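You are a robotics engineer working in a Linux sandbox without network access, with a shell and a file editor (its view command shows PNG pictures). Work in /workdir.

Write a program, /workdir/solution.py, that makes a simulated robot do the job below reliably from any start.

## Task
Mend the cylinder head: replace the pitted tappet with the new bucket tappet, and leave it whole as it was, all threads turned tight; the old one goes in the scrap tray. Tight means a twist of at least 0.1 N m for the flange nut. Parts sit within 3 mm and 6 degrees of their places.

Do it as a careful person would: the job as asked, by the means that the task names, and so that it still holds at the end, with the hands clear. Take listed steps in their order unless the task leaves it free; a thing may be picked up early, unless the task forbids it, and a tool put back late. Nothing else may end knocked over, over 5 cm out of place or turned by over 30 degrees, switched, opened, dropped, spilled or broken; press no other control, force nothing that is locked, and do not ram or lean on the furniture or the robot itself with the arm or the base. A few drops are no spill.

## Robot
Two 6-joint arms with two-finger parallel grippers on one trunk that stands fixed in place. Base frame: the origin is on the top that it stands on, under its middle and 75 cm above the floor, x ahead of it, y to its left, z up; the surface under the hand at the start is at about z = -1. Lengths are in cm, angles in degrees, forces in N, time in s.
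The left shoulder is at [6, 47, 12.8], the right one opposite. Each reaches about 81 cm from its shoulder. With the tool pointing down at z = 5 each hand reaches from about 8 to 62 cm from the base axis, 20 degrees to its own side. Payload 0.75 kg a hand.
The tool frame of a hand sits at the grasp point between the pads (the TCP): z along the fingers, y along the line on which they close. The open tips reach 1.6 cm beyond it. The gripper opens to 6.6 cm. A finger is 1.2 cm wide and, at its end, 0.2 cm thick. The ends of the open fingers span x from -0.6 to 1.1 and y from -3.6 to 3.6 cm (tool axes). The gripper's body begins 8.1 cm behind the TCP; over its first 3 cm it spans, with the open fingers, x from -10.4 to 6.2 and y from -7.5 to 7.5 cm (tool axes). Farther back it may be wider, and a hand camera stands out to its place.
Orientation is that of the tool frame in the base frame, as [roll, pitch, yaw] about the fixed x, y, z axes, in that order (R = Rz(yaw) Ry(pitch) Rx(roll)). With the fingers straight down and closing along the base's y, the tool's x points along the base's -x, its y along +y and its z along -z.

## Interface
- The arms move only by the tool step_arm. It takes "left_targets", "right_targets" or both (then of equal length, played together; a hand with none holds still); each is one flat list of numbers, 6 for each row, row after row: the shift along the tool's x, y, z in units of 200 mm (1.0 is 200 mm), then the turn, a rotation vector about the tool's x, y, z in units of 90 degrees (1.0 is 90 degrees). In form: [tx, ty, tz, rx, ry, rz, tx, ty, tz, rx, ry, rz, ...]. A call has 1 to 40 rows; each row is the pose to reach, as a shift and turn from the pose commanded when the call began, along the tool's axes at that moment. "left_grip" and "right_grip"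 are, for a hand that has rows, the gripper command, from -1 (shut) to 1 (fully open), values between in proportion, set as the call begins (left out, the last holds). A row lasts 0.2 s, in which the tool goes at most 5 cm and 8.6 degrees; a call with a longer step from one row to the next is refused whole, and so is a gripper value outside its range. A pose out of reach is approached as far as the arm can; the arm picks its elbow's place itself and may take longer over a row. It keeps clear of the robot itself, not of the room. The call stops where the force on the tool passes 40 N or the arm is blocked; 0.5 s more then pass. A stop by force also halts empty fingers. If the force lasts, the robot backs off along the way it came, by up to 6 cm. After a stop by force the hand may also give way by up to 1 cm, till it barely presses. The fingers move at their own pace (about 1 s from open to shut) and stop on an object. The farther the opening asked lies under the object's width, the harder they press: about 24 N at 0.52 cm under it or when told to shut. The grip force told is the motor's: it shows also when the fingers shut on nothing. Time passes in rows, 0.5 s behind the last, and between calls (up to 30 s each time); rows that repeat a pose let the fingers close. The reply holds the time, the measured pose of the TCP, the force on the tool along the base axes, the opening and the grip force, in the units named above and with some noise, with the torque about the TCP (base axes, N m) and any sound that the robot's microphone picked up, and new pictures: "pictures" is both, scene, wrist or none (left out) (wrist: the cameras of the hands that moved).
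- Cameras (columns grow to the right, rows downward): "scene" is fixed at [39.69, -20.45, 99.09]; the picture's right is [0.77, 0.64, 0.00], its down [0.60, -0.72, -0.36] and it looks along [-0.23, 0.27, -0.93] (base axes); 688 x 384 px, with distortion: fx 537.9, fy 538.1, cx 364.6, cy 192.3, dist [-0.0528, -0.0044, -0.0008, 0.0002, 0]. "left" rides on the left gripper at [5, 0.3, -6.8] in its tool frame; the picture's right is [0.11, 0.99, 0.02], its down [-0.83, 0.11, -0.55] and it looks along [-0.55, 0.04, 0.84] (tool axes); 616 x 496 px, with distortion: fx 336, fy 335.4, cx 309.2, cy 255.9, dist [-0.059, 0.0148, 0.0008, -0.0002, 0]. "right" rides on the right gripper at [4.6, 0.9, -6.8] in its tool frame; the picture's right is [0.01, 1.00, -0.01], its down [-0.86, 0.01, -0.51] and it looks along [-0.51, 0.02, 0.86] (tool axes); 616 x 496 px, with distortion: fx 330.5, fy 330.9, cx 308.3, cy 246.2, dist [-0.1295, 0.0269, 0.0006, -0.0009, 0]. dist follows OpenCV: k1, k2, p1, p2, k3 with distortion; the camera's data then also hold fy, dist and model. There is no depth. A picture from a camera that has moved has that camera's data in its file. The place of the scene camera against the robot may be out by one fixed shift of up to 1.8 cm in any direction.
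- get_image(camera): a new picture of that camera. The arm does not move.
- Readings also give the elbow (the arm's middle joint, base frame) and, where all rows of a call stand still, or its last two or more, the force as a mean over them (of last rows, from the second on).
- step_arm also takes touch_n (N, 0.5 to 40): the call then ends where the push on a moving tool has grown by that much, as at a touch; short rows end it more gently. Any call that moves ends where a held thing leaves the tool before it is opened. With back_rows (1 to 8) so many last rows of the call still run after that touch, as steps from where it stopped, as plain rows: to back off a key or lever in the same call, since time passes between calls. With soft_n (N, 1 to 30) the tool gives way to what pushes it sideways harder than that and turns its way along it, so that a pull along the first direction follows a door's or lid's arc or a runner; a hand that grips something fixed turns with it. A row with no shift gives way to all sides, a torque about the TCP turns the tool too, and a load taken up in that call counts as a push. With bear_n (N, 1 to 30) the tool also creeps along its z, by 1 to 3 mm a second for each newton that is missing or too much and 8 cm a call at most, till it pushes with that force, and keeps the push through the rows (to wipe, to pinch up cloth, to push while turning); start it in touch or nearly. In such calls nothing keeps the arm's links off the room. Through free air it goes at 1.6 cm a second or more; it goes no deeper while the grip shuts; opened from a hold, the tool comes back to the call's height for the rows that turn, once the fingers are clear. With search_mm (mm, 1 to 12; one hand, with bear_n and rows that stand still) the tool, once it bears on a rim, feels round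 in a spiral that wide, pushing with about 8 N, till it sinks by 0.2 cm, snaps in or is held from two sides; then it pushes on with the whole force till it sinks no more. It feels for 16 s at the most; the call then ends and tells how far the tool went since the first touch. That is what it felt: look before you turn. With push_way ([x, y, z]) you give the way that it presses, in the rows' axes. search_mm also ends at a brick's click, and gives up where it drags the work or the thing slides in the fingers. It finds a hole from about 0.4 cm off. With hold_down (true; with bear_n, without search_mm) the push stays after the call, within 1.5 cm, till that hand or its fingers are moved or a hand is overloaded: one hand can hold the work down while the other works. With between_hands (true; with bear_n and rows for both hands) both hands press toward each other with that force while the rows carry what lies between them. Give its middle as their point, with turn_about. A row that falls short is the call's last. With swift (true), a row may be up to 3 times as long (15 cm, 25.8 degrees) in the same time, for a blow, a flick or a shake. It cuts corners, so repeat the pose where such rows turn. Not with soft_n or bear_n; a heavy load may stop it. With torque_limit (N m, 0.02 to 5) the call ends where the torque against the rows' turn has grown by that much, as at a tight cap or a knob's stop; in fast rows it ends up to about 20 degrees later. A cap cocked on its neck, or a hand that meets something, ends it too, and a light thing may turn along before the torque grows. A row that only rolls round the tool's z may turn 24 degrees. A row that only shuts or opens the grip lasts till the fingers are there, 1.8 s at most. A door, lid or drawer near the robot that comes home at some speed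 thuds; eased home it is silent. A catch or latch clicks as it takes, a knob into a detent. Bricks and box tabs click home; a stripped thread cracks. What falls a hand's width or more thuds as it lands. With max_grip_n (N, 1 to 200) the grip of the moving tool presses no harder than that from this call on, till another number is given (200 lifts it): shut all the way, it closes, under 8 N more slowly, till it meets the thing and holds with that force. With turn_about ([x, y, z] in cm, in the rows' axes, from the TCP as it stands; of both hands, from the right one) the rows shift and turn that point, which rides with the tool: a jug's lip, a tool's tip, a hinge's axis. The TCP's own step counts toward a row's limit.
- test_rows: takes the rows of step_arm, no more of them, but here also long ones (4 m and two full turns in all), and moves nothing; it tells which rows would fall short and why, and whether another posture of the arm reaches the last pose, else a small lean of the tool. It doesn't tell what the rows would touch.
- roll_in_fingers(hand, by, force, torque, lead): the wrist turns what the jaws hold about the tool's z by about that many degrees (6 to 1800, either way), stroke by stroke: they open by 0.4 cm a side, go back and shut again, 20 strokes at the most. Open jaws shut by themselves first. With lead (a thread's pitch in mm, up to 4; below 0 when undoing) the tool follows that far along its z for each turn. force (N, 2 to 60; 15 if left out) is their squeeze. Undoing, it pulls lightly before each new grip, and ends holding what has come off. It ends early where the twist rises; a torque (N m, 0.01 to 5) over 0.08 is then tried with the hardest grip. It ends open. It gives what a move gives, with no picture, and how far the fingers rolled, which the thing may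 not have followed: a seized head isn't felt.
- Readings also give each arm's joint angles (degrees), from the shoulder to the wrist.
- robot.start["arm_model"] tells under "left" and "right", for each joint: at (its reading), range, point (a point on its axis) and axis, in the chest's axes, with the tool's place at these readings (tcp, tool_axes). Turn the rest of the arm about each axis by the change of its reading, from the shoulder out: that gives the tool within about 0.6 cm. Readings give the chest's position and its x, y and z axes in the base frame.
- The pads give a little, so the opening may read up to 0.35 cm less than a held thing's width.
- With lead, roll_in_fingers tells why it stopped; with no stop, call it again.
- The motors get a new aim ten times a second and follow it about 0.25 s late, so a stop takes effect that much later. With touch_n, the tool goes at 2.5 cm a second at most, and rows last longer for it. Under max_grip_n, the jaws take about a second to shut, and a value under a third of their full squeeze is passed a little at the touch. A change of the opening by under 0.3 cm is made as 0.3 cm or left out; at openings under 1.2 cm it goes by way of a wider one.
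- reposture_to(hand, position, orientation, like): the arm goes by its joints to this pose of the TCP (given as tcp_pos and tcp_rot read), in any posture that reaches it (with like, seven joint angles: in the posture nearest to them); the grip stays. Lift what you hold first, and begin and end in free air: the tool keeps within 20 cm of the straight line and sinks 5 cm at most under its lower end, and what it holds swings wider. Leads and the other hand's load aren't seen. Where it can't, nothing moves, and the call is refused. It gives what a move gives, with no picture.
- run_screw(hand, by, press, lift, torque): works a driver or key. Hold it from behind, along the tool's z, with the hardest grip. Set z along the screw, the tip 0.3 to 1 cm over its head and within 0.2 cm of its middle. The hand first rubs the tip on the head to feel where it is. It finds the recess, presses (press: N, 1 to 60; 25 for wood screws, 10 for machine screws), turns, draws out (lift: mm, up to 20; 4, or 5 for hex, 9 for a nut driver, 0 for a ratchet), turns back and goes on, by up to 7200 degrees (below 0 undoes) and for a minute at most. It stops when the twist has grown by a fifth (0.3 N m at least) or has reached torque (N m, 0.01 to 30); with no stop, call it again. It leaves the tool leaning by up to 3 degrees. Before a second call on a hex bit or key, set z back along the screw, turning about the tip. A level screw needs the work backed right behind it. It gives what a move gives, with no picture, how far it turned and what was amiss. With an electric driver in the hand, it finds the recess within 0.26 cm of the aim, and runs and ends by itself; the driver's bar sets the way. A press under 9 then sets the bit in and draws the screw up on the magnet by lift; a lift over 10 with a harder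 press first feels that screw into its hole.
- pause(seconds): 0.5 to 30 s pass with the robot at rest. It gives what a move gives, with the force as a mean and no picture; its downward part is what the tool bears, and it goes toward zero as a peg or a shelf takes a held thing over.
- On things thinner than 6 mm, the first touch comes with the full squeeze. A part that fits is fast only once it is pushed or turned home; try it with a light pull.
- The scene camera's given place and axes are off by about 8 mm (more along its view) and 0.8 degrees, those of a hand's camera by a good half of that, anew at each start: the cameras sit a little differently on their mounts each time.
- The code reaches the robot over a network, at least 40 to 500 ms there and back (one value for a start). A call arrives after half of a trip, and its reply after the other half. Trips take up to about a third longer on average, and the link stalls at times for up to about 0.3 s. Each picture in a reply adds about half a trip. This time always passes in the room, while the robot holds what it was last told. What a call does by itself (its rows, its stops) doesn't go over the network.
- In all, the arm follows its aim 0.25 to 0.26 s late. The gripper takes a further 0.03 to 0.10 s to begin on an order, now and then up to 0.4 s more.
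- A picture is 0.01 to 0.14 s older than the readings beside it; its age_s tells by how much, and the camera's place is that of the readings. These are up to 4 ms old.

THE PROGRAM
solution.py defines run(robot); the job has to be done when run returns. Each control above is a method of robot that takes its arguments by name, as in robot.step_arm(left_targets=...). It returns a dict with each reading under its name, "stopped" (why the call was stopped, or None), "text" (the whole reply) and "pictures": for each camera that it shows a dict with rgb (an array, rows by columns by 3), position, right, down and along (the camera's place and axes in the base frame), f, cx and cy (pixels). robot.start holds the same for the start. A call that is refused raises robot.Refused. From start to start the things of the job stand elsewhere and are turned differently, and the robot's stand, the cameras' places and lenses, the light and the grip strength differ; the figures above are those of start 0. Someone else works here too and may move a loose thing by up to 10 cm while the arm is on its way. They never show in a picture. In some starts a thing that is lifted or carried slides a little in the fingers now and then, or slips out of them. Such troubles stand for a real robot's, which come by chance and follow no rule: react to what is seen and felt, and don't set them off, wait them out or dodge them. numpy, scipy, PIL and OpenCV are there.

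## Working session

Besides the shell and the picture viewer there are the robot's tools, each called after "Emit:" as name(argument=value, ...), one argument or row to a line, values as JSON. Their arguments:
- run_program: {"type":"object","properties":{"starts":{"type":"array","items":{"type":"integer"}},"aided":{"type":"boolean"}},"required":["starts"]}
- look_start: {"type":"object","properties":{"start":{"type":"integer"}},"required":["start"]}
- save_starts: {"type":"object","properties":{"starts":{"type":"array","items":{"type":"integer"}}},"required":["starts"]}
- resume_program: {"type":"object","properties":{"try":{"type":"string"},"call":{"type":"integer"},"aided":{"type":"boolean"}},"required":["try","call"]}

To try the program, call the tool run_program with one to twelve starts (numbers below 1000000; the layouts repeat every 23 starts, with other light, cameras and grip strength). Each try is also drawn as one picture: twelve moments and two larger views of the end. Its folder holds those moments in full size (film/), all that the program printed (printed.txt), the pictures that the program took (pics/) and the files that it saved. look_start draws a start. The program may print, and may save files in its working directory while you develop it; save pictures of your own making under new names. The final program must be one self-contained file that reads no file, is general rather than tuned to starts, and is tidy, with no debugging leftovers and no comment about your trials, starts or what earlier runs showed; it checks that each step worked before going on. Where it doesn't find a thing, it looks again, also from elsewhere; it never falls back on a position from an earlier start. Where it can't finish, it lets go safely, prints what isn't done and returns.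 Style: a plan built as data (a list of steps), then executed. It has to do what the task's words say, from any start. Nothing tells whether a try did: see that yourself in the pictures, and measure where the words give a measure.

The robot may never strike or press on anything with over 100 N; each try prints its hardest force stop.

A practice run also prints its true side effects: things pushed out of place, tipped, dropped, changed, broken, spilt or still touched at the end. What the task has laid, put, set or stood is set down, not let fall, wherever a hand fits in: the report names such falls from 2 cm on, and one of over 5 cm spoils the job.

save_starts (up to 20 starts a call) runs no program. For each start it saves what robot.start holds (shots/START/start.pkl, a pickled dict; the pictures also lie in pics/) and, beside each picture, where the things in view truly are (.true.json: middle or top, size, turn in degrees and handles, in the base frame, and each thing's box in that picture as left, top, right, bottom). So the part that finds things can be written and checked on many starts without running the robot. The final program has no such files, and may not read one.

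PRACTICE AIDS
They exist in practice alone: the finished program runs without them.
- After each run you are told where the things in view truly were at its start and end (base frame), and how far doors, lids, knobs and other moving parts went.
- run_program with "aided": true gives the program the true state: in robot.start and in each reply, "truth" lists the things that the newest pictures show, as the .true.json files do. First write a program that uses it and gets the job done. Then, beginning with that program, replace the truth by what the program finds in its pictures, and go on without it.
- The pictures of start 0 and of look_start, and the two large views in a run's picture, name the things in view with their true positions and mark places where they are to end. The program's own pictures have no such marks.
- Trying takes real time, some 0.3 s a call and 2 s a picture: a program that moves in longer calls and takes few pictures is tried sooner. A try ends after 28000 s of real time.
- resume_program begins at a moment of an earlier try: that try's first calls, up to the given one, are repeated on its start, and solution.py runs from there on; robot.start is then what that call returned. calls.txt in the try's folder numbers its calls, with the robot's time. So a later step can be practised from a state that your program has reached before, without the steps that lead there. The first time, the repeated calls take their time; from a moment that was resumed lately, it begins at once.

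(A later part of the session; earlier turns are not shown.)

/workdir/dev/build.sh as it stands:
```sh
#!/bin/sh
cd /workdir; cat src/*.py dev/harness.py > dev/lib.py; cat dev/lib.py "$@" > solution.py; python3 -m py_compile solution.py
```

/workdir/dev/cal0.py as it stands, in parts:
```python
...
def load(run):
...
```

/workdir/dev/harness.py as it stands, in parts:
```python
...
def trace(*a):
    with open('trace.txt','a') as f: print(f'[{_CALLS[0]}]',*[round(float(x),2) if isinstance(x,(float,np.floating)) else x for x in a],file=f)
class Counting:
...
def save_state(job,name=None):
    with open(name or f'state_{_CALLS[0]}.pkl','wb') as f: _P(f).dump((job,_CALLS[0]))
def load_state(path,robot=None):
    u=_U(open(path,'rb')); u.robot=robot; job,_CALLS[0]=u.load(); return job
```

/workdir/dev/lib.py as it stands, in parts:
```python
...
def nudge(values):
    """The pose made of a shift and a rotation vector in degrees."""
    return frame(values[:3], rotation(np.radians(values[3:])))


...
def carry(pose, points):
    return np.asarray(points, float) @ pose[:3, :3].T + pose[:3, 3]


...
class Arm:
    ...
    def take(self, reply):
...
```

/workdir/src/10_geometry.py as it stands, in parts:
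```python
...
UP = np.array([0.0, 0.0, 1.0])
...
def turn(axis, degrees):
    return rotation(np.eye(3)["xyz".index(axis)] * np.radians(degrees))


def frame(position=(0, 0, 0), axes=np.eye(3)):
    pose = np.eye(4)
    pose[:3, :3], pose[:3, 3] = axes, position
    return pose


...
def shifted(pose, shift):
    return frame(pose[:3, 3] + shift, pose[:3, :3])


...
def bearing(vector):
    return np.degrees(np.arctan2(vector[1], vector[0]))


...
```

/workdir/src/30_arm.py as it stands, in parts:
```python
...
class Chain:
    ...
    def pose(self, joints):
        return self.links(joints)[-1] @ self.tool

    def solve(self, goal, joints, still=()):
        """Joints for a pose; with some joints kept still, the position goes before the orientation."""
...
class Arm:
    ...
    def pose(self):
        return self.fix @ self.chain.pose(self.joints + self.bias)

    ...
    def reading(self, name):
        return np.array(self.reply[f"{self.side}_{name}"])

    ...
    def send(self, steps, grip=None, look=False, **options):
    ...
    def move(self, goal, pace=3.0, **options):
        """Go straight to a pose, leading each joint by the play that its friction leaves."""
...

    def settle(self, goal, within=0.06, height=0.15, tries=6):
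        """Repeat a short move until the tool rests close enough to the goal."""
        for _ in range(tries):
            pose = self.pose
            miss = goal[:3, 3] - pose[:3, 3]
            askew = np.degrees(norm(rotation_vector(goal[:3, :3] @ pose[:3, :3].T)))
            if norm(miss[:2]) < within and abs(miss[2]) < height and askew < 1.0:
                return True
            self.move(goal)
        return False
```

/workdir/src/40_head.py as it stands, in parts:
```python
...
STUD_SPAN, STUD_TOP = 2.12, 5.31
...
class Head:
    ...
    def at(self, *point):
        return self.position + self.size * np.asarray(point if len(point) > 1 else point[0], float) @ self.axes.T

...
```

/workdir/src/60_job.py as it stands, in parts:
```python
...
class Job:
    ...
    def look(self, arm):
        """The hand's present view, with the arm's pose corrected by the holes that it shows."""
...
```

View /workdir/runs/009_start0/film.png

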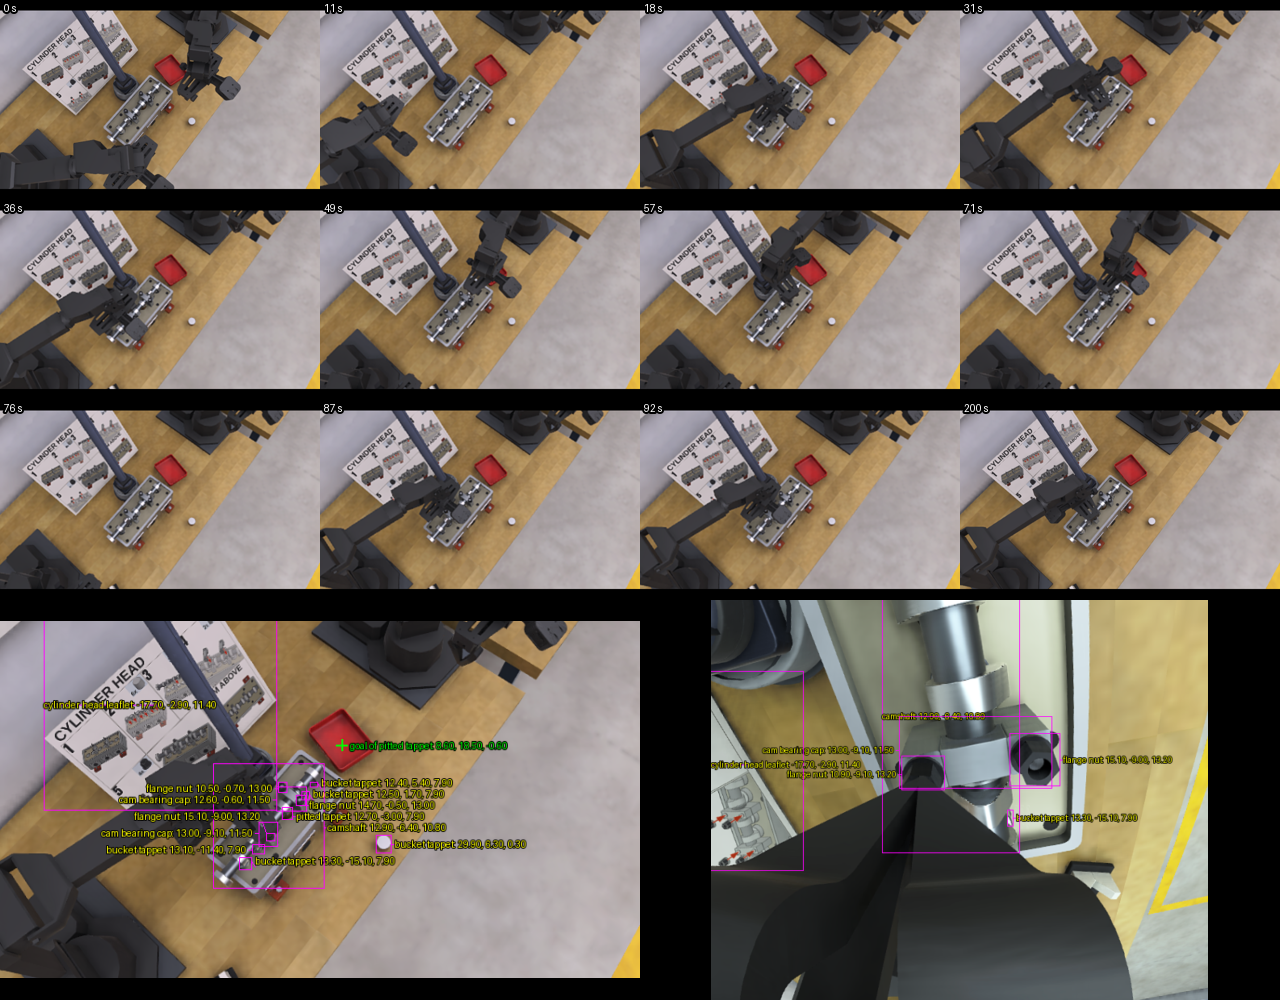

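```bash
cd /workdir && cat >> dev/harness.py <<'EOF'
def truth(reply,name,near=None):
    t=reply.get('truth') or []
    if isinstance(t,dict): t=t.get('things',[])
    t=[x for x in t if x['name']==name]
    if near is not None: t=sorted(t,key=lambda x:norm(np.array(x['centre'])-near))[:1]
    return [(x['centre'],x['yaw'],x.get('tilt')) for x in t]
EOF
cat > dev/exp4.py <<'EOF'
def spin(arm,deg,grip,rise=0,pace=24,**k):
    n=int(np.ceil(abs(deg)/(pace-0.01)))
    steps=[np.eye(4)]+[frame([0,0,-rise*p],turn('z',-deg*p)) for p in np.linspace(0,1,n+1)[1:]]
    return arm.send(steps,grip=grip,**k)
def run(robot):
    robot=Counting(robot); job=load_state('/workdir/runs/009_start0/state_41.pkl',robot)
    h=job.head; arm=job.arms[0]
    top=h.at(-4.28,STUD_SPAN,5.66)
    def rep(tag):
        p=arm.pose
        trace(tag,p[:3,3]-top,'yaw',bearing(-p[:3,0]),'open',arm.opening,'F',arm.reading('contact_force'),'T',arm.reading('torque'),truth(arm.reply,'flange nut',top),arm.reply['stopped'],arm.reply['clock'])
    spin(arm,-90,2.6); rep('start')
    for k in range(16):
        try: spin(arm,180,0,rise=0.0625,look=True)
        except robot.Refused: spin(arm,180,0,look=True)
        rep('turned')
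        spin(arm,-180,2.4,look=True); rep('back')
EOF
dev/build.sh dev/exp4.py
```

```text
(no output)
```

Emit:
resume_program(
  try="009_start0",
  call=41,
  aided=true,
)

```text
start 0: the program ran to its end; ended at 185 s after 33 calls; force stops 0; side effects: none; picture: runs/010_start0/film.png
truly, at the start (base frame, cm): bucket tappet middle [13.3, -15.1, 7.9], turned 93.0 degrees; bucket tappet middle [13.1, -11.4, 7.9], turned 93.0 degrees; bucket tappet middle [29.9, 6.3, 0.3], turned 49.0 degrees; bucket tappet middle [12.5, 1.7, 7.9], turned 93.0 degrees; bucket tappet middle [12.4, 5.4, 7.9], turned 93.0 degrees; camshaft middle [12.9, -6.4, 10.8], turned 93.0 degrees; cam bearing cap middle [13.0, -9.1, 11.5], turned 93.0 degrees; cam bearing cap middle [12.6, -0.6, 11.5], turned 93.0 degrees; flange nut middle [15.1, -9.0, 13.2], turned -100.0 degrees; flange nut middle [10.9, -9.1, 13.1], turned -119.0 degrees; flange nut middle [14.7, -0.5, 13.0], turned 93.0 degrees; flange nut middle [10.5, -0.7, 13.0], turned 93.0 degrees; pitted tappet middle [12.7, -3.0, 7.9], turned 93.0 degrees; scrap tray top [8.6, 18.5, -0.6], turned 167.0 degrees; camshaft rest middle [24.3, -37.2, 1.1], turned 73.0 degrees; red scrap tray middle [8.6, 18.5, 0.3], turned -13.0 degrees
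truly, at the end (base frame, cm): bucket tappet middle [13.3, -15.1, 7.9], turned 93.0 degrees; bucket tappet middle [13.1, -11.4, 7.9], turned 93.0 degrees; bucket tappet middle [12.9, -6.7, 7.9], turned 93.0 degrees; bucket tappet middle [29.9, 6.3, 0.3], turned 49.0 degrees; bucket tappet middle [12.5, 1.7, 7.9], turned 93.0 degrees; bucket tappet middle [12.4, 5.4, 7.9], turned 93.0 degrees; camshaft middle [12.9, -6.4, 10.8], turned 93.0 degrees; cam bearing cap middle [13.0, -9.1, 11.5], turned 93.0 degrees; cam bearing cap middle [12.6, -0.6, 11.5], turned 93.0 degrees; flange nut middle [15.1, -9.0, 13.2], turned -100.0 degrees; flange nut middle [10.9, -9.1, 13.7], turned -118.0 degrees; flange nut middle [14.7, -0.5, 13.0], turned 93.0 degrees; flange nut middle [10.5, -0.7, 13.0], turned 93.0 degrees; pitted tappet middle [12.7, -3.0, 7.9], turned 93.0 degrees; scrap tray top [8.6, 18.5, -0.6], turned 167.0 degrees; cylinder head leaflet middle [-17.7, -2.9, 11.4], turned 92.0 degrees
```

```bash
cd /workdir && cat runs/010_start0/trace.txt; ls runs/010_start0/pics | tr '\n' ' '
```

```text
[42] start [-0.04  0.04  1.  ] yaw -87.48 open 2.6 F [-0.5 -5.6 -1. ] T [-0.34 -0.02  0.  ] [([10.9, -9.1, 13.1], -119.0, 0)] None 94.4
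[43] turned [-0.06 -0.05  1.03] yaw 91.13 open 1.17 F [-0.8 -6.3 -0.1] T [-0.25  0.18 -0.05] [([10.9, -9.1, 13.1], 61.0, 0)] None 97.3
[44] back [-0.06  0.17  1.21] yaw -87.68 open 2.35 F [ 0.7 -3.1  0.4] T [-0.39 -0.02  0.04] [([10.9, -9.1, 13.1], 62.0, 0)] None 100.1
[45] turned [-0.04 -0.14  1.23] yaw 91.15 open 1.17 F [-1.3 -8.7  2.7] T [-0.5  -0.08 -0.02] [([10.9, -9.1, 13.2], -119.0, 0)] None 102.9
[46] back [-0.09  0.2   1.22] yaw -87.28 open 2.35 F [-1.5 -4.6 -0.4] T [ 0.03 -0.06  0.04] [([10.9, -9.1, 13.2], -119.0, 0)] None 105.6
[47] turned [-0.04 -0.16  1.26] yaw 91.05 open 1.17 F [ 0.2 -2.4  7.2] T [-0.66  0.1  -0.07] [([10.9, -9.1, 13.2], 61.0, 0)] None 108.4
[48] back [-0.1   0.18  1.23] yaw -87.17 open 2.35 F [ 0.3 -5.9 -2.7] T [ 0.19 -0.12  0.04] [([10.9, -9.1, 13.2], 62.0, 0)] None 111.2
[49] turned [-0.06 -0.13  1.26] yaw 91.34 open 1.17 F [-1.6 -9.   0.4] T [-0.4  -0.1  -0.02] [([10.9, -9.1, 13.3], -119.0, 0)] None 113.9
[50] back [-0.03  0.14  1.25] yaw -87.47 open 2.35 F [-0.9 -8.6 -4.1] T [ 0.39 -0.04  0.04] [([10.9, -9.1, 13.3], -118.0, 0)] None 116.7
[51] turned [-0.04 -0.12  1.29] yaw 91.25 open 1.17 F [ -0.8 -12.5   0.5] T [-0.03  0.    0.  ] [([10.9, -9.1, 13.4], 61.0, 0)] None 119.5
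[52] back [-0.    0.14  1.32] yaw -87.67 open 2.35 F [ 0.5 -4.4 -0.8] T [-0.18  0.01  0.  ] [([10.9, -9.1, 13.4], 62.0, 0)] None 122.2
[53] turned [-0.03 -0.16  1.35] yaw 90.85 open 1.17 F [-0.6 -5.3  7. ] T [-0.54  0.12 -0.07] [([10.9, -9.1, 13.4], -119.0, 0)] None 125.0
[54] back [-0.05  0.17  1.39] yaw -87.37 open 2.35 F [ -2.2 -12.   -5.2] T [ 0.35 -0.05  0.07] [([10.9, -9.1, 13.4], -119.0, 0)] None 127.8
[55] turned [-0.06 -0.16  1.44] yaw 91.36 open 1.17 F [ -0.7 -11.7   1.1] T [-0.42  0.08 -0.05] [([10.9, -9.1, 13.5], 61.0, 0)] None 130.8
[56] back [-0.06  0.16  1.48] yaw -87.36 open 2.35 F [-0.2 -4.  -0.9] T [-0.27  0.06 -0.04] [([10.9, -9.1, 13.5], 61.0, 0)] None 133.6
[57] turned [-0.04 -0.1   1.51] yaw 91.16 open 1.17 F [-1.  -9.1  2.1] T [-0.5  -0.06 -0.02] [([10.9, -9.1, 13.5], -119.0, 0)] None 136.3
[58] back [-0.02  0.17  1.5 ] yaw -87.46 open 2.35 F [-0.5 -1.6 -1.4] T [ 0.05 -0.12  0.02] [([10.9, -9.1, 13.5], -118.0, 0)] None 139.2
[59] turned [-0.05 -0.15  1.53] yaw 91.26 open 1.17 F [-1.  -7.9  6.6] T [-0.61  0.09 -0.03] [([10.9, -9.1, 13.6], 61.0, 0)] None 142.0
[60] back [-0.08  0.23  1.61] yaw -87.26 open 2.35 F [-0.5  1.6 -0.1] T [ 0.12 -0.13  0.04] [([10.9, -9.1, 13.6], 61.0, 0)] None 144.8
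[61] turned [-0.05 -0.15  1.61] yaw 91.46 open 1.17 F [0.9 0.3 8.4] T [-0.57  0.12 -0.05] [([10.9, -9.1, 13.7], -118.0, 0)] None 147.9
[62] back [-0.01  0.16  1.6 ] yaw -87.36 open 2.35 F [-0.2  2.6  2.2] T [-0.38  0.    0.01] [([10.9, -9.1, 13.7], -118.0, 0)] None 150.7
[63] turned [-0.03 -0.12  1.64] yaw 91.17 open 1.17 F [-1.1 -9.2  3. ] T [-0.56  0.07 -0.04] [([10.9, -9.1, 13.7], 61.0, 0)] None 153.5
[64] back [-0.07  0.12  1.69] yaw -87.25 open 2.35 F [ 0.9 -3.2 -1.1] T [-0.28  0.04  0.03] [([10.9, -9.1, 13.7], 61.0, 0)] None 156.3
[65] turned [-0.04 -0.09  1.69] yaw 91.26 open 1.17 F [ -2.2 -10.7   1.9] T [ 0.03 -0.15  0.01] [([10.9, -9.1, 13.7], -119.0, 1)] None 159.2
[66] back [-0.04  0.12  1.68] yaw -87.55 open 2.35 F [0.2 4.  0.9] T [-0.36  0.01  0.08] [([10.9, -9.2, 13.7], -118.0, 0)] None 162.2
[67] turned [-0.04 -0.04  1.68] yaw 91.26 open 1.17 F [-0.8 -6.3  0.8] T [ 0.18 -0.07  0.01] [([10.9, -9.1, 13.7], 61.0, 1)] None 165.0
[68] back [-0.1   0.06  1.68] yaw -87.54 open 2.35 F [ 0.9 -4.6 -2.1] T [-0.1  -0.05  0.05] [([10.9, -9.1, 13.7], 62.0, 0)] None 167.9
[69] turned [-0.03 -0.    1.7 ] yaw 90.86 open 1.17 F [-1.  -9.6 -3.4] T [ 0.24  0.01 -0.02] [([10.9, -9.1, 13.7], -119.0, 2)] None 170.8
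[70] back [-0.06  0.1   1.77] yaw -87.24 open 2.35 F [-1.4  1.3  0.3] T [-0.35 -0.04  0.01] [([10.9, -9.1, 13.7], -118.0, 0)] None 173.6
[71] turned [-0.02 -0.02  1.77] yaw 91.27 open 1.17 F [-1.4 -9.9 -2.9] T [ 0.2  -0.09 -0.02] [([10.9, -9.1, 13.7], 61.0, 1)] None 176.4
[72] back [-0.06  0.09  1.8 ] yaw -87.04 open 2.35 F [-0.8 -0.6 -1. ] T [-0.2  -0.04 -0.01] [([10.9, -9.1, 13.7], 62.0, 0)] None 179.2
[73] turned [-0.04  0.01  1.82] yaw 91.37 open 1.17 F [-2.1 -9.2  0.4] T [ 0.28 -0.09  0.  ] [([10.9, -9.1, 13.7], -119.0, 1)] None 182.1
[74] back [-0.12  0.09  1.83] yaw -87.14 open 2.35 F [-0.9 -8.  -5. ] T [ 0.25 -0.05  0.03] [([10.9, -9.1, 13.7], -118.0, 0)] None 184.9
056_right.json 056_right.png 059_right.json 059_right.png 060_right.json 060_right.png 062_right.json 062_right.png 063_right.json 063_right.png 065_right.json 065_right.png 066_right.json 066_right.png 067_right.json 067_right.png 069_right.json 069_right.png 070_right.json 070_right.png 071_right.json 071_right.png 073_right.json 073_right.png 074_right.json 074_right.png 075_right.json 075_right.png 077_right.json 077_right.png 078_right.json 078_right.png 079_right.json 079_right.png 081_right.json 081_right.png 082_right.json 082_right.png 083_right.json 083_right.png 085_right.json 085_right.png 086_right.json 086_right.png 087_right.json 087_right.png 089_right.json 089_right.png 090_right.json 090_right.png 091_right.json 091_right.png 093_right.json 093_right.png 094_right.json 094_right.png 095_right.json 095_right.png 096_right.json 096_right.png 098_right.json 098_right.png 099_right.json 099_right.png 100_right.json 100_right.png 
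```

```bash
cd /workdir
ls runs/004_start0 runs/005_start0 runs/006_start0; sed -n 1,60p dev/kin1.py; python3 - <<'EOF'
import pickle
s=pickle.load(open('/workdir/shots/0/start.pkl','rb'))
print(s['arm_model']['right']); print(s['text'])
EOF
```

```text
runs/004_start0:
calls.txt
film
film.png
log.pkl
pics
printed.txt
solution.py

runs/005_start0:
calls.txt
film
film.png
log.pkl
pics
printed.txt
solution.py

runs/006_start0:
calls.txt
film
film.png
log.pkl
pics
printed.txt
solution.py
exec(open('dev/kin0.py').read().split("D=np.array([[x,y,0] for x in(-11.9,-5.852")[0])
def jac(q):
    p,R=fk(q); Jm=np.zeros((6,6))
    for j in range(6):
        a,b=fk(q+np.eye(6)[j]*1e-5); Jm[:3,j]=(a-p)/1e-5/100; Jm[3:,j]=Rot.from_matrix(b@R.T).as_rotvec()/1e-5
    return Jm
E=[];T=[]
for r in L[1:]:
    q=np.radians(np.array(r['right_joint angles'])[J])
    qc=ik(*r['cmd'],q)
    tp=np.array(r['right_tcp_pos']);Rt=Rot.from_euler('xyz',r['right_tcp_rot'],degrees=True).as_matrix()
    qm=ik(tp,Rt,q)
    tau=jac(qm).T@np.r_[r['right_contact_force'],r['right_torque']]
    E.append(np.degrees(qc-qm));T.append(tau)
    print(np.round(np.degrees(qm),2),np.round(E[-1],2),np.round(tau,2))
E=np.array(E);T=np.array(T)
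for j in range(6):
    k=np.polyfit(E[:,j],T[:,j],1); print(j,k,np.std(np.polyval(k,E[:,j])-T[:,j]))
print(np.degrees(qm-q))
{'at': [49.1, -0.93, 0.0, 79.9, -0.06, 101.71, 49.03], 'range': [[-175.0, 175.0], [-104.0, 70.0], [0.0, 0.0], [2.0, 178.0], [-175.0, 175.0], [-105.0, 126.0], [-175.0, 175.0]], 'point': [[6.0, -47.0, -4.8], [6.0, -47.0, 0.0], [6.0, -47.0, 0.0], [9.58, -42.87, 30.1], [22.43, -28.03, 33.93], [28.86, -20.61, 35.84], [28.78, -20.71, 25.37]], 'axis': [[0.0, 0.0, 1.0], [-0.7559, 0.6547, 0.0], [0.0, 0.0, 0.0], [-0.7559, 0.6547, 0.0], [0.6426, 0.7419, 0.1914], [-0.7558, 0.6548, -0.0011], [-0.0068, -0.0095, -0.9999]], 'slides': [False, False, False, False, False, False, False], 'tcp': [28.73, -20.8, 15.87], 'tool_axes': [[-1.0, -0.0003, 0.006], [-0.0003, 1.0, -0.0095], [-0.006, -0.0095, -0.9999]]}
clock: 0.0
left_tcp_pos: [27.64, 8.87, 28.61]
left_tcp_rot: [179.3, -0.4, 179.9]
left_contact_force: [-0.3, 0.1, -0.9]
left_torque: [0.0, -0.04, 0.03]
left_opening: 6.6
left_grasp_force: 0.1
left_joint angles: [60.4, 19.6, 0.0, 52.0, 0.1, 109.3, 60.3]
left_elbow: [13.8, 33.41, 39.09]
right_tcp_pos: [28.71, -20.82, 28.66]
right_tcp_rot: [-179.5, -0.3, -180.0]
right_contact_force: [-0.1, -0.4, -0.1]
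right_torque: [0.05, -0.02, 0.02]
right_opening: 6.6
right_grasp_force: 0.1
right_joint angles: [49.1, -0.9, 0.0, 79.9, -0.1, 101.7, 49.0]
right_elbow: [9.59, -42.91, 42.89]
chest position: [-0.02, -0.01, 12.78]
chest axes: [[1.0, -0.0004, 0.0], [0.0004, 1.0, 0.0], [0.0, 0.0, 1.0]]
```

```bash
cd /workdir && cat >> dev/harness.py <<'EOF'
def dump_log():
    pickle.dump(_LOG,open('log.pkl','wb'))
EOF
python3 - <<'EOF'
import re
p='/workdir/src/30_arm.py'
s=open(p).read()
s=s.replace('''    def settle(self, goal''','''    def spin(self, degrees, rise=0.0, pace=23.9, **options):
        """Set the grip, then roll about the tool's axis, anticlockwise as seen from above."""
        parts = np.linspace(0, 1, int(np.ceil(abs(degrees) / pace)) + 1)
        steps = [frame([0, 0, -rise * part], turn("z", -degrees * part)) for part in parts]
        aim = self.chain.pose(self.joints + self.wound) @ steps[-1]
        reply = self.send(steps, **options)
        self.wound = np.clip(self.chain.solve(aim, self.joints) - self.joints, -self.play, self.play)
        return reply

    def settle(self, goal''')
open(p,'w').write(s)
EOF
cat > dev/exp5.py <<'EOF'
def run(robot):
    robot=Counting(robot); job=load_state('/workdir/runs/009_start0/state_41.pkl',robot)
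    h=job.head; arm=job.arms[0]
    top=h.at(-4.28,STUD_SPAN,5.66)
    def rep(tag):
        p=arm.pose
        trace(tag,p[:3,3]-top,'yaw',bearing(-p[:3,0]),'open',arm.opening,'F',arm.reading('contact_force'),'T',arm.reading('torque'),truth(arm.reply,'flange nut',top),arm.reply['stopped'],arm.reply['clock'])
    try:
        arm.spin(-90,grip=2.6); rep('start')
        for k in range(12):
            arm.spin(180,0.05,grip=0)
            arm.spin(-180,grip=2.4)
        arm.spin(90,grip=0,look=True); rep('held'); job.look(arm)
        g=arm.pose
        arm.move(shifted(g,3*UP),pace=.5,look=True); rep('lifted'); job.look(arm)
        arm.move(shifted(g,[0,-8,5]),look=True); rep('aside')
        save_state(job)
        arm.move(shifted(g,1.0*UP),look=True); job.look(arm); rep('above')
        arm.settle(shifted(g,.5*UP)); job.look(arm); rep('settled')
        save_state(job)
        arm.move(shifted(g,-.1*UP),pace=.15,look=True); rep('on')
        arm.spin(-90,-.03,look=True); rep('first')
        for k in range(14):
            arm.spin(180,grip=2.4,look=True); rep('back')
            r=arm.spin(-180,-0.055,grip=0,look=True,torque_limit=0.15,pace=15); rep('turned')
            if r['stopped']: break
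        save_state(job)
    finally: dump_log()
EOF
dev/build.sh dev/exp5.py
```

```text
(no output)
```

Emit:
resume_program(
  try="009_start0",
  call=41,
  aided=true,
)

```text
start 0: the program ran to its end; ended at 258 s after 60 calls; force stops 0; side effects: ch nut1 is still touched; picture: runs/011_start0/film.png
truly, at the start (base frame, cm): bucket tappet middle [13.3, -15.1, 7.9], turned 93.0 degrees; bucket tappet middle [13.1, -11.4, 7.9], turned 93.0 degrees; bucket tappet middle [29.9, 6.3, 0.3], turned 49.0 degrees; bucket tappet middle [12.5, 1.7, 7.9], turned 93.0 degrees; bucket tappet middle [12.4, 5.4, 7.9], turned 93.0 degrees; camshaft middle [12.9, -6.4, 10.8], turned 93.0 degrees; cam bearing cap middle [13.0, -9.1, 11.5], turned 93.0 degrees; cam bearing cap middle [12.6, -0.6, 11.5], turned 93.0 degrees; flange nut middle [15.1, -9.0, 13.2], turned -100.0 degrees; flange nut middle [10.9, -9.1, 13.1], turned -119.0 degrees; flange nut middle [14.7, -0.5, 13.0], turned 93.0 degrees; flange nut middle [10.5, -0.7, 13.0], turned 93.0 degrees; pitted tappet middle [12.7, -3.0, 7.9], turned 93.0 degrees; scrap tray top [8.6, 18.5, -0.6], turned 167.0 degrees; camshaft rest middle [24.3, -37.2, 1.1], turned 73.0 degrees; red scrap tray middle [8.6, 18.5, 0.3], turned -13.0 degrees
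truly, at the end (base frame, cm): bucket tappet middle [13.3, -15.1, 7.9], turned 93.0 degrees; bucket tappet middle [13.1, -11.4, 7.9], turned 93.0 degrees; bucket tappet middle [12.9, -6.7, 7.9], turned 93.0 degrees; bucket tappet middle [29.9, 6.3, 0.3], turned 49.0 degrees; bucket tappet middle [12.5, 1.7, 7.9], turned 93.0 degrees; bucket tappet middle [12.4, 5.4, 7.9], turned 93.0 degrees; camshaft middle [12.9, -6.4, 10.8], turned 93.0 degrees; cam bearing cap middle [13.0, -9.0, 11.5], turned 93.0 degrees; cam bearing cap middle [12.6, -0.6, 11.5], turned 93.0 degrees; flange nut middle [15.1, -9.0, 13.2], turned -100.0 degrees; flange nut middle [10.9, -9.1, 13.0], turned -30.0 degrees; flange nut middle [14.7, -0.5, 13.0], turned 93.0 degrees; flange nut middle [10.5, -0.7, 13.0], turned 93.0 degrees; pitted tappet middle [12.7, -3.0, 7.9], turned 93.0 degrees; scrap tray top [8.6, 18.5, -0.6], turned 167.0 degrees; cylinder head leaflet middle [-17.7, -2.9, 11.4], turned 92.0 degrees
```

```bash
cd /workdir && cat $(ls -d runs/* | tail -1)/trace.txt
```

```text
[42] start [-0.04  0.05  1.03] yaw -87.28 open 2.6 F [-0.7 -5.  -1.7] T [-0.37  0.01  0.03] [([10.9, -9.1, 13.1], -119.0, 0)] None 94.4
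[67] held [-0.22  0.07  1.7 ] yaw 1.15 open 1.17 F [-1.1 -4.1  4.3] T [ 0.29 -0.05 -0.06] [([10.9, -9.1, 13.7], -29.0, 1)] None 161.7
[67] look right [1 3 5] [0.06 0.02 0.07 0.07 0.03 0.17]
[68] lifted [-0.24  0.2   4.57] yaw 1.72 open 1.17 F [ 0.5  0.6 -9. ] T [0.41 0.03 0.01] [([11.0, -8.9, 16.6], -28.0, 0)] None 164.1
[68] look right [1 3 5 6 7] [-0.01  0.04  0.04  0.1   0.09  0.09]
[69] aside [-0.18 -7.65  6.78] yaw 1.34 open 1.17 F [ 1.1 13.5  3.5] T [ 0.35 -0.09  0.  ] [([15.1, -9.0, 13.2], -100.0, 0)] None 165.9
[70] look right [1 3 5] [ 0.01  0.03  0.01  0.07  0.01 -0.01]
[70] above [-0.3 -0.3  2.8] yaw 1.32 open 1.17 F [ -0.8 -13.7  -3.3] T [-0.37 -0.04  0.03] [([10.9, -9.5, 14.7], -28.0, 3)] None 168.2
[75] look right [1 3 5] [0.01 0.04 0.04 0.08 0.   0.03]
[75] settled [-0.25  0.04  2.1 ] yaw 1.06 open 1.17 F [-0.1 -8.6 -6.3] T [ 0.37 -0.08 -0.01] [([10.9, -9.1, 14.0], -29.0, 2)] None 173.4
[76] on [-0.3   0.1   1.99] yaw 1.05 open 1.17 F [ 1.5 -3.8  8.4] T [-0.39  0.07  0.01] [([11.0, -9.1, 13.9], -29.0, 10)] None 175.8
[77] first [-0.07  0.3   1.81] yaw -88.27 open 1.17 F [3.1 1.5 6.1] T [-0.27  0.14 -0.03] [([10.9, -9.1, 13.7], -118.0, 0)] None 177.6
[78] back [-0.26  0.19  1.53] yaw 90.55 open 2.35 F [0.  1.2 4. ] T [-0.06  0.   -0.04] [([10.9, -9.1, 13.7], -118.0, 0)] None 180.8
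[79] turned [-0.06 -0.09  1.45] yaw -88.64 open 1.17 F [ 1.9 -0.7  6.9] T [-0.14 -0.11  0.07] [([10.9, -9.1, 13.6], 62.0, 0)] None 184.5
[80] back [-0.23  0.15  1.26] yaw 90.24 open 2.38 F [ 0.3 -6.9  0.7] T [-0.01 -0.02 -0.01] [([10.9, -9.1, 13.6], 62.0, 0)] None 187.2
[81] turned [-0.04 -0.08  1.16] yaw -88.65 open 1.17 F [ 1.8 -4.4  3.1] T [0.13 0.11 0.01] [([10.9, -9.1, 13.6], -118.0, 0)] None 190.8
[82] back [-0.28  0.12  1.18] yaw 90.24 open 2.38 F [0.6 1.4 3.3] T [-0.36  0.    0.  ] [([10.9, -9.1, 13.6], -118.0, 0)] None 193.6
[83] turned [-0.05 -0.03  1.13] yaw -88.55 open 1.17 F [ 1.1 -3.4  0.8] T [ 0.1  -0.13  0.08] [([10.9, -9.1, 13.5], 62.0, 0)] None 197.2
[84] back [-0.34  0.07  1.12] yaw 90.44 open 2.35 F [-0.5 -0.5  1.7] T [-0.15 -0.06  0.  ] [([10.9, -9.1, 13.5], 62.0, 0)] None 199.9
[85] turned [-0.07  0.03  1.1 ] yaw -88.46 open 1.17 F [ 2.2 -4.   0.6] T [ 0.05 -0.03  0.05] [([10.9, -9.1, 13.5], -118.0, 0)] None 203.9
[86] back [-0.33  0.19  1.09] yaw 90.34 open 2.35 F [0.4 3.4 4.8] T [-0.08  0.03 -0.02] [([10.9, -9.1, 13.5], -119.0, 0)] None 207.1
[87] turned [-0.03 -0.06  0.96] yaw -88.36 open 1.17 F [ 0.5 -7.9 -0.1] T [ 0.23 -0.14  0.12] [([10.9, -9.1, 13.4], 62.0, 0)] None 210.8
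[88] back [-0.33  0.08  0.96] yaw 90.13 open 2.38 F [-0.1 -4.3  1.2] T [-0.16  0.07  0.  ] [([10.9, -9.1, 13.4], 62.0, 0)] None 213.6
[89] turned [-0.03  0.03  0.93] yaw -88.37 open 1.17 F [ 2.2 -3.8 -0.5] T [-0.29  0.14 -0.03] [([10.9, -9.1, 13.3], -118.0, 0)] None 217.7
[90] back [-0.38  0.08  0.87] yaw 90.53 open 2.35 F [1.1 3.9 2.7] T [-0.18 -0.04  0.03] [([10.9, -9.1, 13.3], -118.0, 0)] None 220.5
[91] turned [-0.05  0.02  0.84] yaw -88.37 open 1.17 F [ 0.9 -5.9 -0.2] T [ 0.12 -0.11  0.04] [([10.9, -9.1, 13.3], 62.0, 0)] None 224.5
[92] back [-0.35  0.12  0.82] yaw 90.43 open 2.35 F [-0.4 -2.4 -0.6] T [ 0.25 -0.07  0.01] [([10.9, -9.1, 13.3], 62.0, 0)] None 227.3
[93] turned [-0.04  0.01  0.79] yaw -88.47 open 1.17 F [ 1.8 -4.9  0.7] T [ 0.31 -0.06  0.08] [([10.9, -9.1, 13.2], -118.0, 0)] None 231.2
[94] back [-0.4   0.2   0.79] yaw 90.72 open 2.35 F [1.  4.  3.9] T [-0.25  0.01 -0.03] [([10.9, -9.1, 13.2], -118.0, 0)] None 234.1
[95] turned [-0.04 -0.1   0.72] yaw -88.37 open 1.17 F [ 1.5 -0.1  1.3] T [-0.1  -0.22  0.06] [([10.9, -9.1, 13.2], 62.0, 0)] None 238.5
[96] back [-0.37  0.08  0.73] yaw 90.62 open 2.38 F [-1.3 -4.2  0.4] T [-0.09 -0.05  0.01] [([10.9, -9.1, 13.2], 62.0, 0)] None 241.3
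[97] turned [-0.05  0.01  0.7 ] yaw -88.47 open 1.17 F [ 1.9 -2.3  1.4] T [-0.22 -0.04  0.12] [([10.9, -9.1, 13.1], -118.0, 0)] None 245.4
[98] back [-0.34  0.09  0.68] yaw 90.62 open 2.35 F [ 0.5 -1.1  1.1] T [-0.12 -0.03 -0.03] [([10.9, -9.1, 13.1], -119.0, 0)] None 248.4
[99] turned [-0.06  0.02  0.64] yaw -88.68 open 1.17 F [ 3.3 -1.8  1. ] T [ 0.05 -0.07  0.09] [([10.9, -9.1, 13.0], 62.0, 0)] None 252.0
[100] back [-0.35  0.07  0.62] yaw 90.32 open 2.35 F [0.1 0.9 2.4] T [-0.25  0.05 -0.02] [([10.9, -9.1, 13.0], 61.0, 0)] None 254.8
[101] turned [-0.39  0.04  0.6 ] yaw -7.6 open 1.19 F [-3.3  0.5  2.5] T [ 0.4  -0.14 -0.05] [([10.9, -9.1, 13.0], -30.0, 0)] stopped in row 10 (right hand): the torque grew by the amount asked; the commanded pose is now the measured one 257.7
```

```bash
cd /workdir && cat > dev/kin2.py <<'EOF'
import sys; sys.path.insert(0,'dev')
from lib import *
import lib
job=load_state('runs/009_start0/state_41.pkl'); arm=job.arms[0]; ch=arm.chain
L=pickle.load(open('runs/011_start0/log.pkl','rb'))
cmd=ch.pose(arm.joints+arm.wound); q=arm.joints
E=[];T=[]
for n,name,k,r in L:
    rows=np.reshape(k['right_targets'],(-1,6)); cmd=cmd@nudge(rows[-1]*[20,20,20,90,90,90])
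    arm.take(r); q=arm.joints
    links=ch.links(q); pose=links[-1]@ch.tool
    axes=np.array([l[:3,:3]@a for l,a in zip(links,ch.axes)]); lev=pose[:3,3]-np.array([carry(l,p) for l,p in zip(links,ch.points)])
    F=r.get('right_mean force') or r['right_contact_force']
    tau=np.c_[np.cross(axes,lev)/100,axes]@np.r_[r['right_contact_force'],r['right_torque']]
    e=np.degrees(ch.solve(cmd,q)-q); E.append(e);T.append(tau)
    print(n,e,tau,r['right_opening'])
E=np.array(E)[:-1];T=np.array(T)[:-1]
for j in range(6):
    dE=np.diff(E[:,j]);dT=np.diff(T[:,j]); k=np.polyfit(dT,dE,1); print(j,k,np.std(np.polyval(k,dT)-dE),np.std(dE))
EOF
python3 dev/kin2.py
```

```text
42 [-0.05  0.47 -0.15  0.07 -0.    0.81] [ 0.08  0.94  2.24  0.01  1.38 -0.04] 2.6
43 [ 0.01  0.41 -0.15 -0.   -0.28 -0.8 ] [-0.07 -0.06  2.06  0.03  1.69  0.06] 1.17
44 [-0.05  0.43  0.05  0.05 -0.08  0.61] [ 0.03  0.17  1.11 -0.07  1.01 -0.02] 2.35
45 [-0.05  0.44 -0.02  0.14 -0.84 -0.89] [ 0.03 -0.21  2.84  0.04  2.47  0.05] 1.17
46 [-0.08  0.43  0.02  0.03  0.16  0.69] [-0.03 -0.29  0.05 -0.14  0.22 -0.05] 2.35
47 [-0.04  0.39  0.01  0.14 -0.81 -0.88] [-0.1  -2.36 -1.28 -0.07  0.88  0.04] 1.17
48 [-0.05  0.4  -0.02 -0.17  0.11  0.87] [ 0.26  0.48  1.92  0.05  1.03 -0.03] 2.35
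49 [-0.05  0.41 -0.09  0.13 -0.63 -0.79] [ 0.21 -0.82  2.52  0.02  2.24 -0.  ] 1.17
50 [-0.04  0.38  0.05  0.03  0.18  0.73] [ 0.35  0.27  1.86  0.06  1.03 -0.07] 2.35
51 [-0.04  0.39 -0.09  0.14 -0.71 -0.68] [ 0.24 -1.99  0.97  0.19  2.2   0.04] 1.17
52 [-0.02  0.39  0.02  0.05  0.01  0.55] [-0.28  0.95  2.2  -0.12  1.36  0.01] 2.35
53 [ 0.    0.39 -0.11  0.03 -0.6  -0.61] [ 0.16 -2.66 -1.44  0.12  0.88  0.04] 1.17
54 [-0.1   0.38 -0.06  0.16  0.09  0.44] [ 0.25  0.95  3.66  0.22  2.03 -0.01] 2.35
55 [-0.08  0.38 -0.16  0.23 -0.53 -1.05] [-0.51 -0.76  3.31 -0.22  2.46  0.05] 1.17
56 [-0.11  0.34  0.12  0.08 -0.25  0.65] [ 0.1   0.77  2.49  0.02  1.64 -0.04] 2.35
57 [-0.03  0.42 -0.07  0.12 -0.57 -0.87] [ 0.02 -0.52  2.83 -0.06  2.25  0.02] 1.17
58 [ 0.    0.39  0.19 -0.05 -0.18  0.8 ] [ 0.06  0.06 -0.12  0.01  0.17  0.01] 2.35
59 [-0.01  0.37  0.12  0.04 -0.91 -0.92] [-0.08 -2.13  0.35  0.    1.88  0.02] 1.17
60 [-0.04  0.36  0.13 -0.06  0.01  0.85] [ 0.36 -0.34 -0.96  0.08 -0.43 -0.01] 2.35
61 [-0.02  0.34  0.07  0.15 -0.93 -0.95] [-0.09 -2.75 -1.21  0.01  1.11  0.04] 1.17
62 [-0.09  0.32  0.1   0.05 -0.01  0.67] [-0.14  0.23  1.32 -0.01  0.81  0.  ] 2.35
63 [ 0.02  0.37 -0.02  0.04 -0.77 -0.89] [ 0.36 -1.55  1.39  0.33  2.27  0.06] 1.17
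64 [-0.03  0.33  0.02  0.17 -0.02  0.62] [-0.01  0.23  0.7   0.    0.68  0.01] 2.35
65 [-0.03  0.35 -0.04  0.12 -0.53 -0.67] [ 0.06 -0.23  3.33  0.01  2.35  0.01] 1.17
66 [-0.04  0.25  0.24  0.05 -0.08  0.73] [ 0.02 -1.   -2.99 -0.02 -1.37 -0.01] 2.35
67 [-0.15  0.28  0.24 -0.2  -0.57 -0.82] [ 0.19 -2.06 -0.44  0.12  0.55  0.06] 1.17
68 [-0.18 -1.06 -0.59  0.09  0.49 -0.16] [-0.16  3.13  2.13  0.02 -0.52 -0.  ] 1.17
69 [-0.29 -1.3   0.69  0.22  0.73 -0.28] [ 0.27 -0.42 -4.51  0.08 -3.06  0.  ] 1.17
70 [ 0.19  0.94  0.12  0.05 -0.79  0.5 ] [-0.24  1.14  4.84 -0.19  3.09 -0.03] 1.17
71 [-0.08  0.37  0.77 -0.05 -0.63  0.11] [-0.1  -0.85 -3.   -0.02 -1.34 -0.03] 1.17
72 [-0.24  0.36 -0.23  0.05 -0.05 -0.24] [ 0.45  1.68  3.69  0.22  1.37 -0.  ] 1.17
73 [ 0.09  0.35 -0.31  0.11  0.08 -0.2 ] [-0.2   1.65  3.34 -0.13  1.22 -0.04] 1.17
74 [ 0.09  0.41 -0.46  0.13  0.21 -0.08] [-0.9   1.89  3.89 -0.43  1.39  0.02] 1.17
75 [ 0.09  0.41 -0.46  0.13  0.21 -0.08] [-0.34  1.82  3.73 -0.17  1.35  0.02] 1.17
76 [-0.02  1.36  0.62  0.08 -0.34 -0.09] [-0.73 -2.96 -1.12 -0.36  1.11 -0.01] 1.17
77 [0.1  1.16 0.6  0.43 0.33 0.64] [-1.16 -2.05 -2.   -0.48 -0.09  0.03] 1.17
78 [ 0.05  0.75  0.59  0.01 -0.11 -0.5 ] [ 0.01 -1.47 -1.43  0.02 -0.18  0.04] 2.35
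79 [ 0.2   0.71  0.59  0.4  -0.82  0.37] [-0.69 -2.55 -1.74 -0.54  0.25 -0.07] 1.17
80 [ 0.09  0.53  0.46  0.04 -0.06 -0.77] [-0.42 -0.4   1.65 -0.21  1.37  0.01] 2.38
81 [ 0.22  0.52  0.38  0.42 -0.52  0.39] [-0.88 -1.4   0.12 -0.33  0.73 -0.01] 1.17
82 [ 0.01  0.52  0.43  0.05 -0.12 -0.85] [-0.17 -0.89 -0.99 -0.13  0.07 -0.  ] 2.38
83 [ 0.21  0.5   0.45  0.41 -0.48  0.47] [-0.49 -0.48  0.54 -0.42  0.54 -0.08] 1.17
84 [-0.07  0.55  0.37  0.06 -0.19 -0.74] [ 0.17 -0.53 -0.2   0.01  0.26 -0.  ] 2.35
85 [ 0.17  0.47  0.54  0.4  -0.44  0.53] [-0.97 -0.36  0.79 -0.54  0.7  -0.05] 1.17
86 [-0.07  0.47  0.53  0.04 -0.07 -0.83] [-0.03 -1.72 -2.24  0.   -0.59  0.02] 2.35
87 [ 0.23  0.46  0.38  0.42 -0.47  0.69] [-0.43 -0.34  1.91 -0.39  1.31 -0.11] 1.17
88 [-0.06  0.5   0.32  0.05 -0.1  -1.02] [-0.14 -0.37  0.99 -0.01  1.02 -0.  ] 2.38
89 [ 0.16  0.45  0.46  0.5  -0.31  0.6 ] [-1.05  0.44  1.41 -0.38  1.01  0.02] 1.17
90 [-0.14  0.5   0.25  0.06 -0.03 -0.7 ] [-0.23 -0.81 -1.7  -0.21 -0.62 -0.03] 2.35
91 [ 0.18  0.45  0.39  0.4  -0.26  0.64] [-0.57 -0.15  1.51 -0.39  1.02 -0.04] 1.17
92 [-0.04  0.48  0.29 -0.05  0.05 -0.68] [ 0.06 -0.06  0.58 -0.01  0.23 -0.01] 2.35
93 [ 0.21  0.4   0.46  0.41 -0.38  0.57] [-0.83 -0.66  0.77 -0.49  0.62 -0.07] 1.17
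94 [-0.18  0.43  0.41  0.04  0.09 -0.54] [-0.25 -1.2  -2.   -0.14 -0.56  0.03] 2.35
95 [ 0.21  0.46  0.33  0.43 -0.51  0.67] [-0.52 -0.42 -0.31 -0.53  0.07 -0.06] 1.17
96 [-0.13  0.51  0.29  0.06 -0.07 -0.59] [ 0.34 -0.13  1.15  0.11  0.95 -0.01] 2.38
97 [ 0.25  0.46  0.4   0.3  -0.29  0.63] [-0.71 -0.36  0.38 -0.51  0.63 -0.12] 1.17
98 [-0.13  0.49  0.32  0.16 -0.08 -0.63] [-0.27 -0.32  0.09 -0.15  0.33  0.03] 2.35
99 [ 0.12  0.46  0.41  0.5  -0.29  0.25] [-1.26 -0.46  0.05 -0.76  0.24 -0.09] 1.17
100 [-0.04  0.51  0.29 -0.05 -0.08 -0.78] [-0.02 -0.66 -0.69  0.02  0.08  0.02] 2.35
101 [-0.1   0.47  0.41 -0.08 -0.4  81.26] [ 1.24 -1.38 -1.18  0.56 -0.44  0.06] 1.19
0 [-0.25 -0.  ] 0.13549520292848016 0.1949787646835458
1 [-0.04 -0.  ] 0.37413494894940996 0.380416113046699
2 [-0.07  0.  ] 0.2436752215675946 0.31988743972374045
3 [-0.65 -0.  ] 0.17021529849579267 0.26764604854107427
4 [-0.22 -0.01] 0.4855562553708209 0.6007410136465026
5 [-14.78  -0.01] 0.8301664031580925 1.2958274219194204
```

```bash
cd /workdir && cat > dev/kin3.py <<'EOF'
import sys; sys.path.insert(0,'dev')
from lib import *
job=load_state('runs/009_start0/state_41.pkl'); arm=job.arms[0]; ch=arm.chain
for run in ('005','006'):
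    L=pickle.load(open(f'runs/{run}_start0/log.pkl','rb'))
    print(run,len(L),L[1].keys())
    for i,r in enumerate(L[1:]):
        r['pictures']=None
        arm.take(r); q=arm.joints
        if 'cmd' in r:
            cmd=frame(*r['cmd']); e=np.degrees(ch.solve(cmd,q)-q)
            if i%3==0: print(i,e)
EOF
python3 dev/kin3.py | cut -c1-200 | head -90; sed -n 1,200p runs/006_start0/solution.py | tail -40
```

```text
005 57 dict_keys(['stopped', 'text', 'clock', 'left_tcp_pos', 'left_tcp_rot', 'left_contact_force', 'left_torque', 'left_opening', 'left_grasp_force', 'left_joint angles', 'left_elbow', 'right_tcp_pos
0 [-0.24  0.38 -0.3   0.28 -1.15 -0.13]
3 [-0.48  0.04  0.16  0.25 -1.08 -0.47]
6 [-0.4  -0.    0.08  0.26 -0.94 -0.39]
9 [-0.01 -0.16  0.32  0.25 -1.03  0.  ]
12 [-0.05 -0.38  0.66  0.25 -1.14  0.07]
15 [-0.44 -0.33  0.58  0.34 -1.11 -0.42]
18 [-0.27  0.14 -0.24  0.32 -0.66 -0.25]
21 [-0.21 -0.41  0.78  0.29 -0.93 -0.2 ]
24 [-0.27 -1.3   0.86  0.24 -1.04 -0.26]
27 [-0.39 -2.25  1.19  0.27 -1.22 -0.38]
30 [-0.36 -1.3  -0.15  0.3  -0.43 -0.35]
33 [-0.38 -1.3  -0.14  0.32 -0.53 -0.36]
36 [-0.36 -1.29  0.28  0.32 -0.96 -0.34]
39 [-0.31 -1.28  0.59  0.27 -0.99 -0.3 ]
42 [-0.31 -1.36  0.78  0.27 -1.1  -0.3 ]
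45 [-0.27 -1.35  0.56  0.27 -0.89 -0.26]
48 [-0.42  0.08 -0.08  0.28 -0.97 -0.4 ]
51 [-0.23 -0.84  0.63  0.28 -0.87 -0.22]
54 [ 0.04 -1.92  0.85  0.33 -1.1   0.05]
006 84 dict_keys(['stopped', 'text', 'clock', 'left_tcp_pos', 'left_tcp_rot', 'left_contact_force', 'left_torque', 'left_opening', 'left_grasp_force', 'left_joint angles', 'left_elbow', 'right_tcp_pos
0 [-0.24  0.41 -0.47  0.28 -1.01 -0.12]
3 [-0.24  0.39 -0.44  0.28 -1.01 -0.13]
6 [-0.24  0.39 -0.44  0.28 -1.01 -0.13]
9 [-0.38  0.    0.28  0.33 -1.04 -0.26]
12 [-0.45  0.01  0.19  0.31 -0.86 -0.43]
15 [-0.44  0.04  0.18  0.31 -0.87 -0.43]
18 [-0.36  0.1   0.07  0.32 -0.82 -0.34]
21 [-0.36  0.02  0.12  0.32 -0.8  -0.35]
24 [-0.21 -0.02  0.18  0.32 -0.81 -0.19]
27 [-0.05 -0.09  0.28  0.32 -0.84 -0.03]
30 [-0.16 -0.14  0.35  0.32 -0.87 -0.05]
33 [-0.01 -0.21  0.44  0.32 -0.89  0.11]
36 [-0.17 -0.22  0.5   0.3  -0.84 -0.06]
39 [-0.14 -0.29  0.65  0.29 -0.91 -0.02]
42 [-0.33  0.11  0.01  0.31 -0.68 -0.41]
45 [-0.25 -0.26 -0.18  0.28 -0.64 -0.24]
48 [ 0.02 -0.79  0.79  0.34 -0.96  0.04]
51 [ 0.05 -0.42  0.29  0.27 -0.84  0.17]
54 [-0.34  0.06 -0.3   0.26 -0.63 -0.43]
57 [-0.21 -0.34 -0.08  0.29 -0.75 -0.2 ]
60 [-0.03 -0.75  0.95  0.31 -0.96 -0.01]
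63 [-0.12 -0.37  0.42  0.33 -0.81 -0.01]
66 [-0.48 -0.44  0.14  0.27 -0.77 -0.61]
69 [-0.42 -0.44  0.16  0.36 -0.68 -0.5 ]
72 [-0.32 -0.41  0.13  0.26 -0.58 -0.36]
75 [-0.32 -0.41  0.13  0.26 -0.58  0.09]
78 [-0.32 -0.41  0.13  0.25 -0.58  0.34]
81 [-0.28 -0.4   0.11  0.34 -0.56  0.14]
import numpy as np, pickle, os, time
from scipy.spatial.transform import Rotation as Rot
LOG=[]
def pose(r,h): return np.array(r[h+'_tcp_pos']), Rot.from_euler('xyz',r[h+'_tcp_rot'],degrees=True).as_matrix()
def down(yaw=0,tilt=0):
    return Rot.from_euler('z',yaw,degrees=True).as_matrix()@np.diag([-1.,1,-1])@Rot.from_euler('y',tilt,degrees=True).as_matrix()
def run(robot):
    cmd={h:(pose(robot.start,h)[0],down()) for h in('left','right')}
    def path(h,pts,pics='none',**kw):
        p0,R0=cmd[h]
        rows=[np.r_[R0.T@(np.array(p)-p0)/20,Rot.from_matrix(R0.T@R).as_rotvec(degrees=True)/90] for p,R in pts]
        t=time.time()
        r=robot.step_arm(**{h+'_targets':[float(x) for x in np.ravel(rows)]},pictures=pics,**kw)
        cmd[h]=(np.array(pts[-1][0],float),pts[-1][1])
        r['cmd']=cmd[h]; LOG.append(r)
        if 0: print(h,np.round(cmd[h][0],2),'->',np.round(r[h+'_tcp_pos']-cmd[h][0],2),r[h+'_tcp_rot'],r[h+'_contact_force'],r[h+'_torque'],r[h+'_joint angles'],r['stopped'],r['clock'],round(time.time()-t,2))
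    def go(h,p,R,pics='none',step=3.0,**kw):
        p0,R0=cmd[h]; w=Rot.from_matrix(R0.T@R).as_rotvec(); d=np.array(p)-p0
        n=int(max(1,np.ceil(max(np.linalg.norm(d)/step,np.degrees(np.linalg.norm(w))/7))))
        pts=[(p0+d*(i+1)/n,R0@Rot.from_rotvec(w*(i+1)/n).as_matrix()) for i in range(n)]
        path(h,pts+pts[-1:],pics,**kw)
    go('left',[28,30,28],down())
    P=np.array([13,-5.,22]); R=down(0,0)
    go('right',P,R)
    for k in range(6): go('right',P,R)
    for k in list(range(1,16))+list(range(14,-6,-1)): go('right',P+[k*.04,0,0],R)
    for k in range(6):
        go('right',P+[1,0,0],R); go('right',P,R); go('right',P+[-1,0,0],R); go('right',P,R)
    for k in list(range(1,8))+list(range(6,-4,-1)): go('right',P,down(k*.15))
    pickle.dump(LOG,open('log.pkl','wb'))
```

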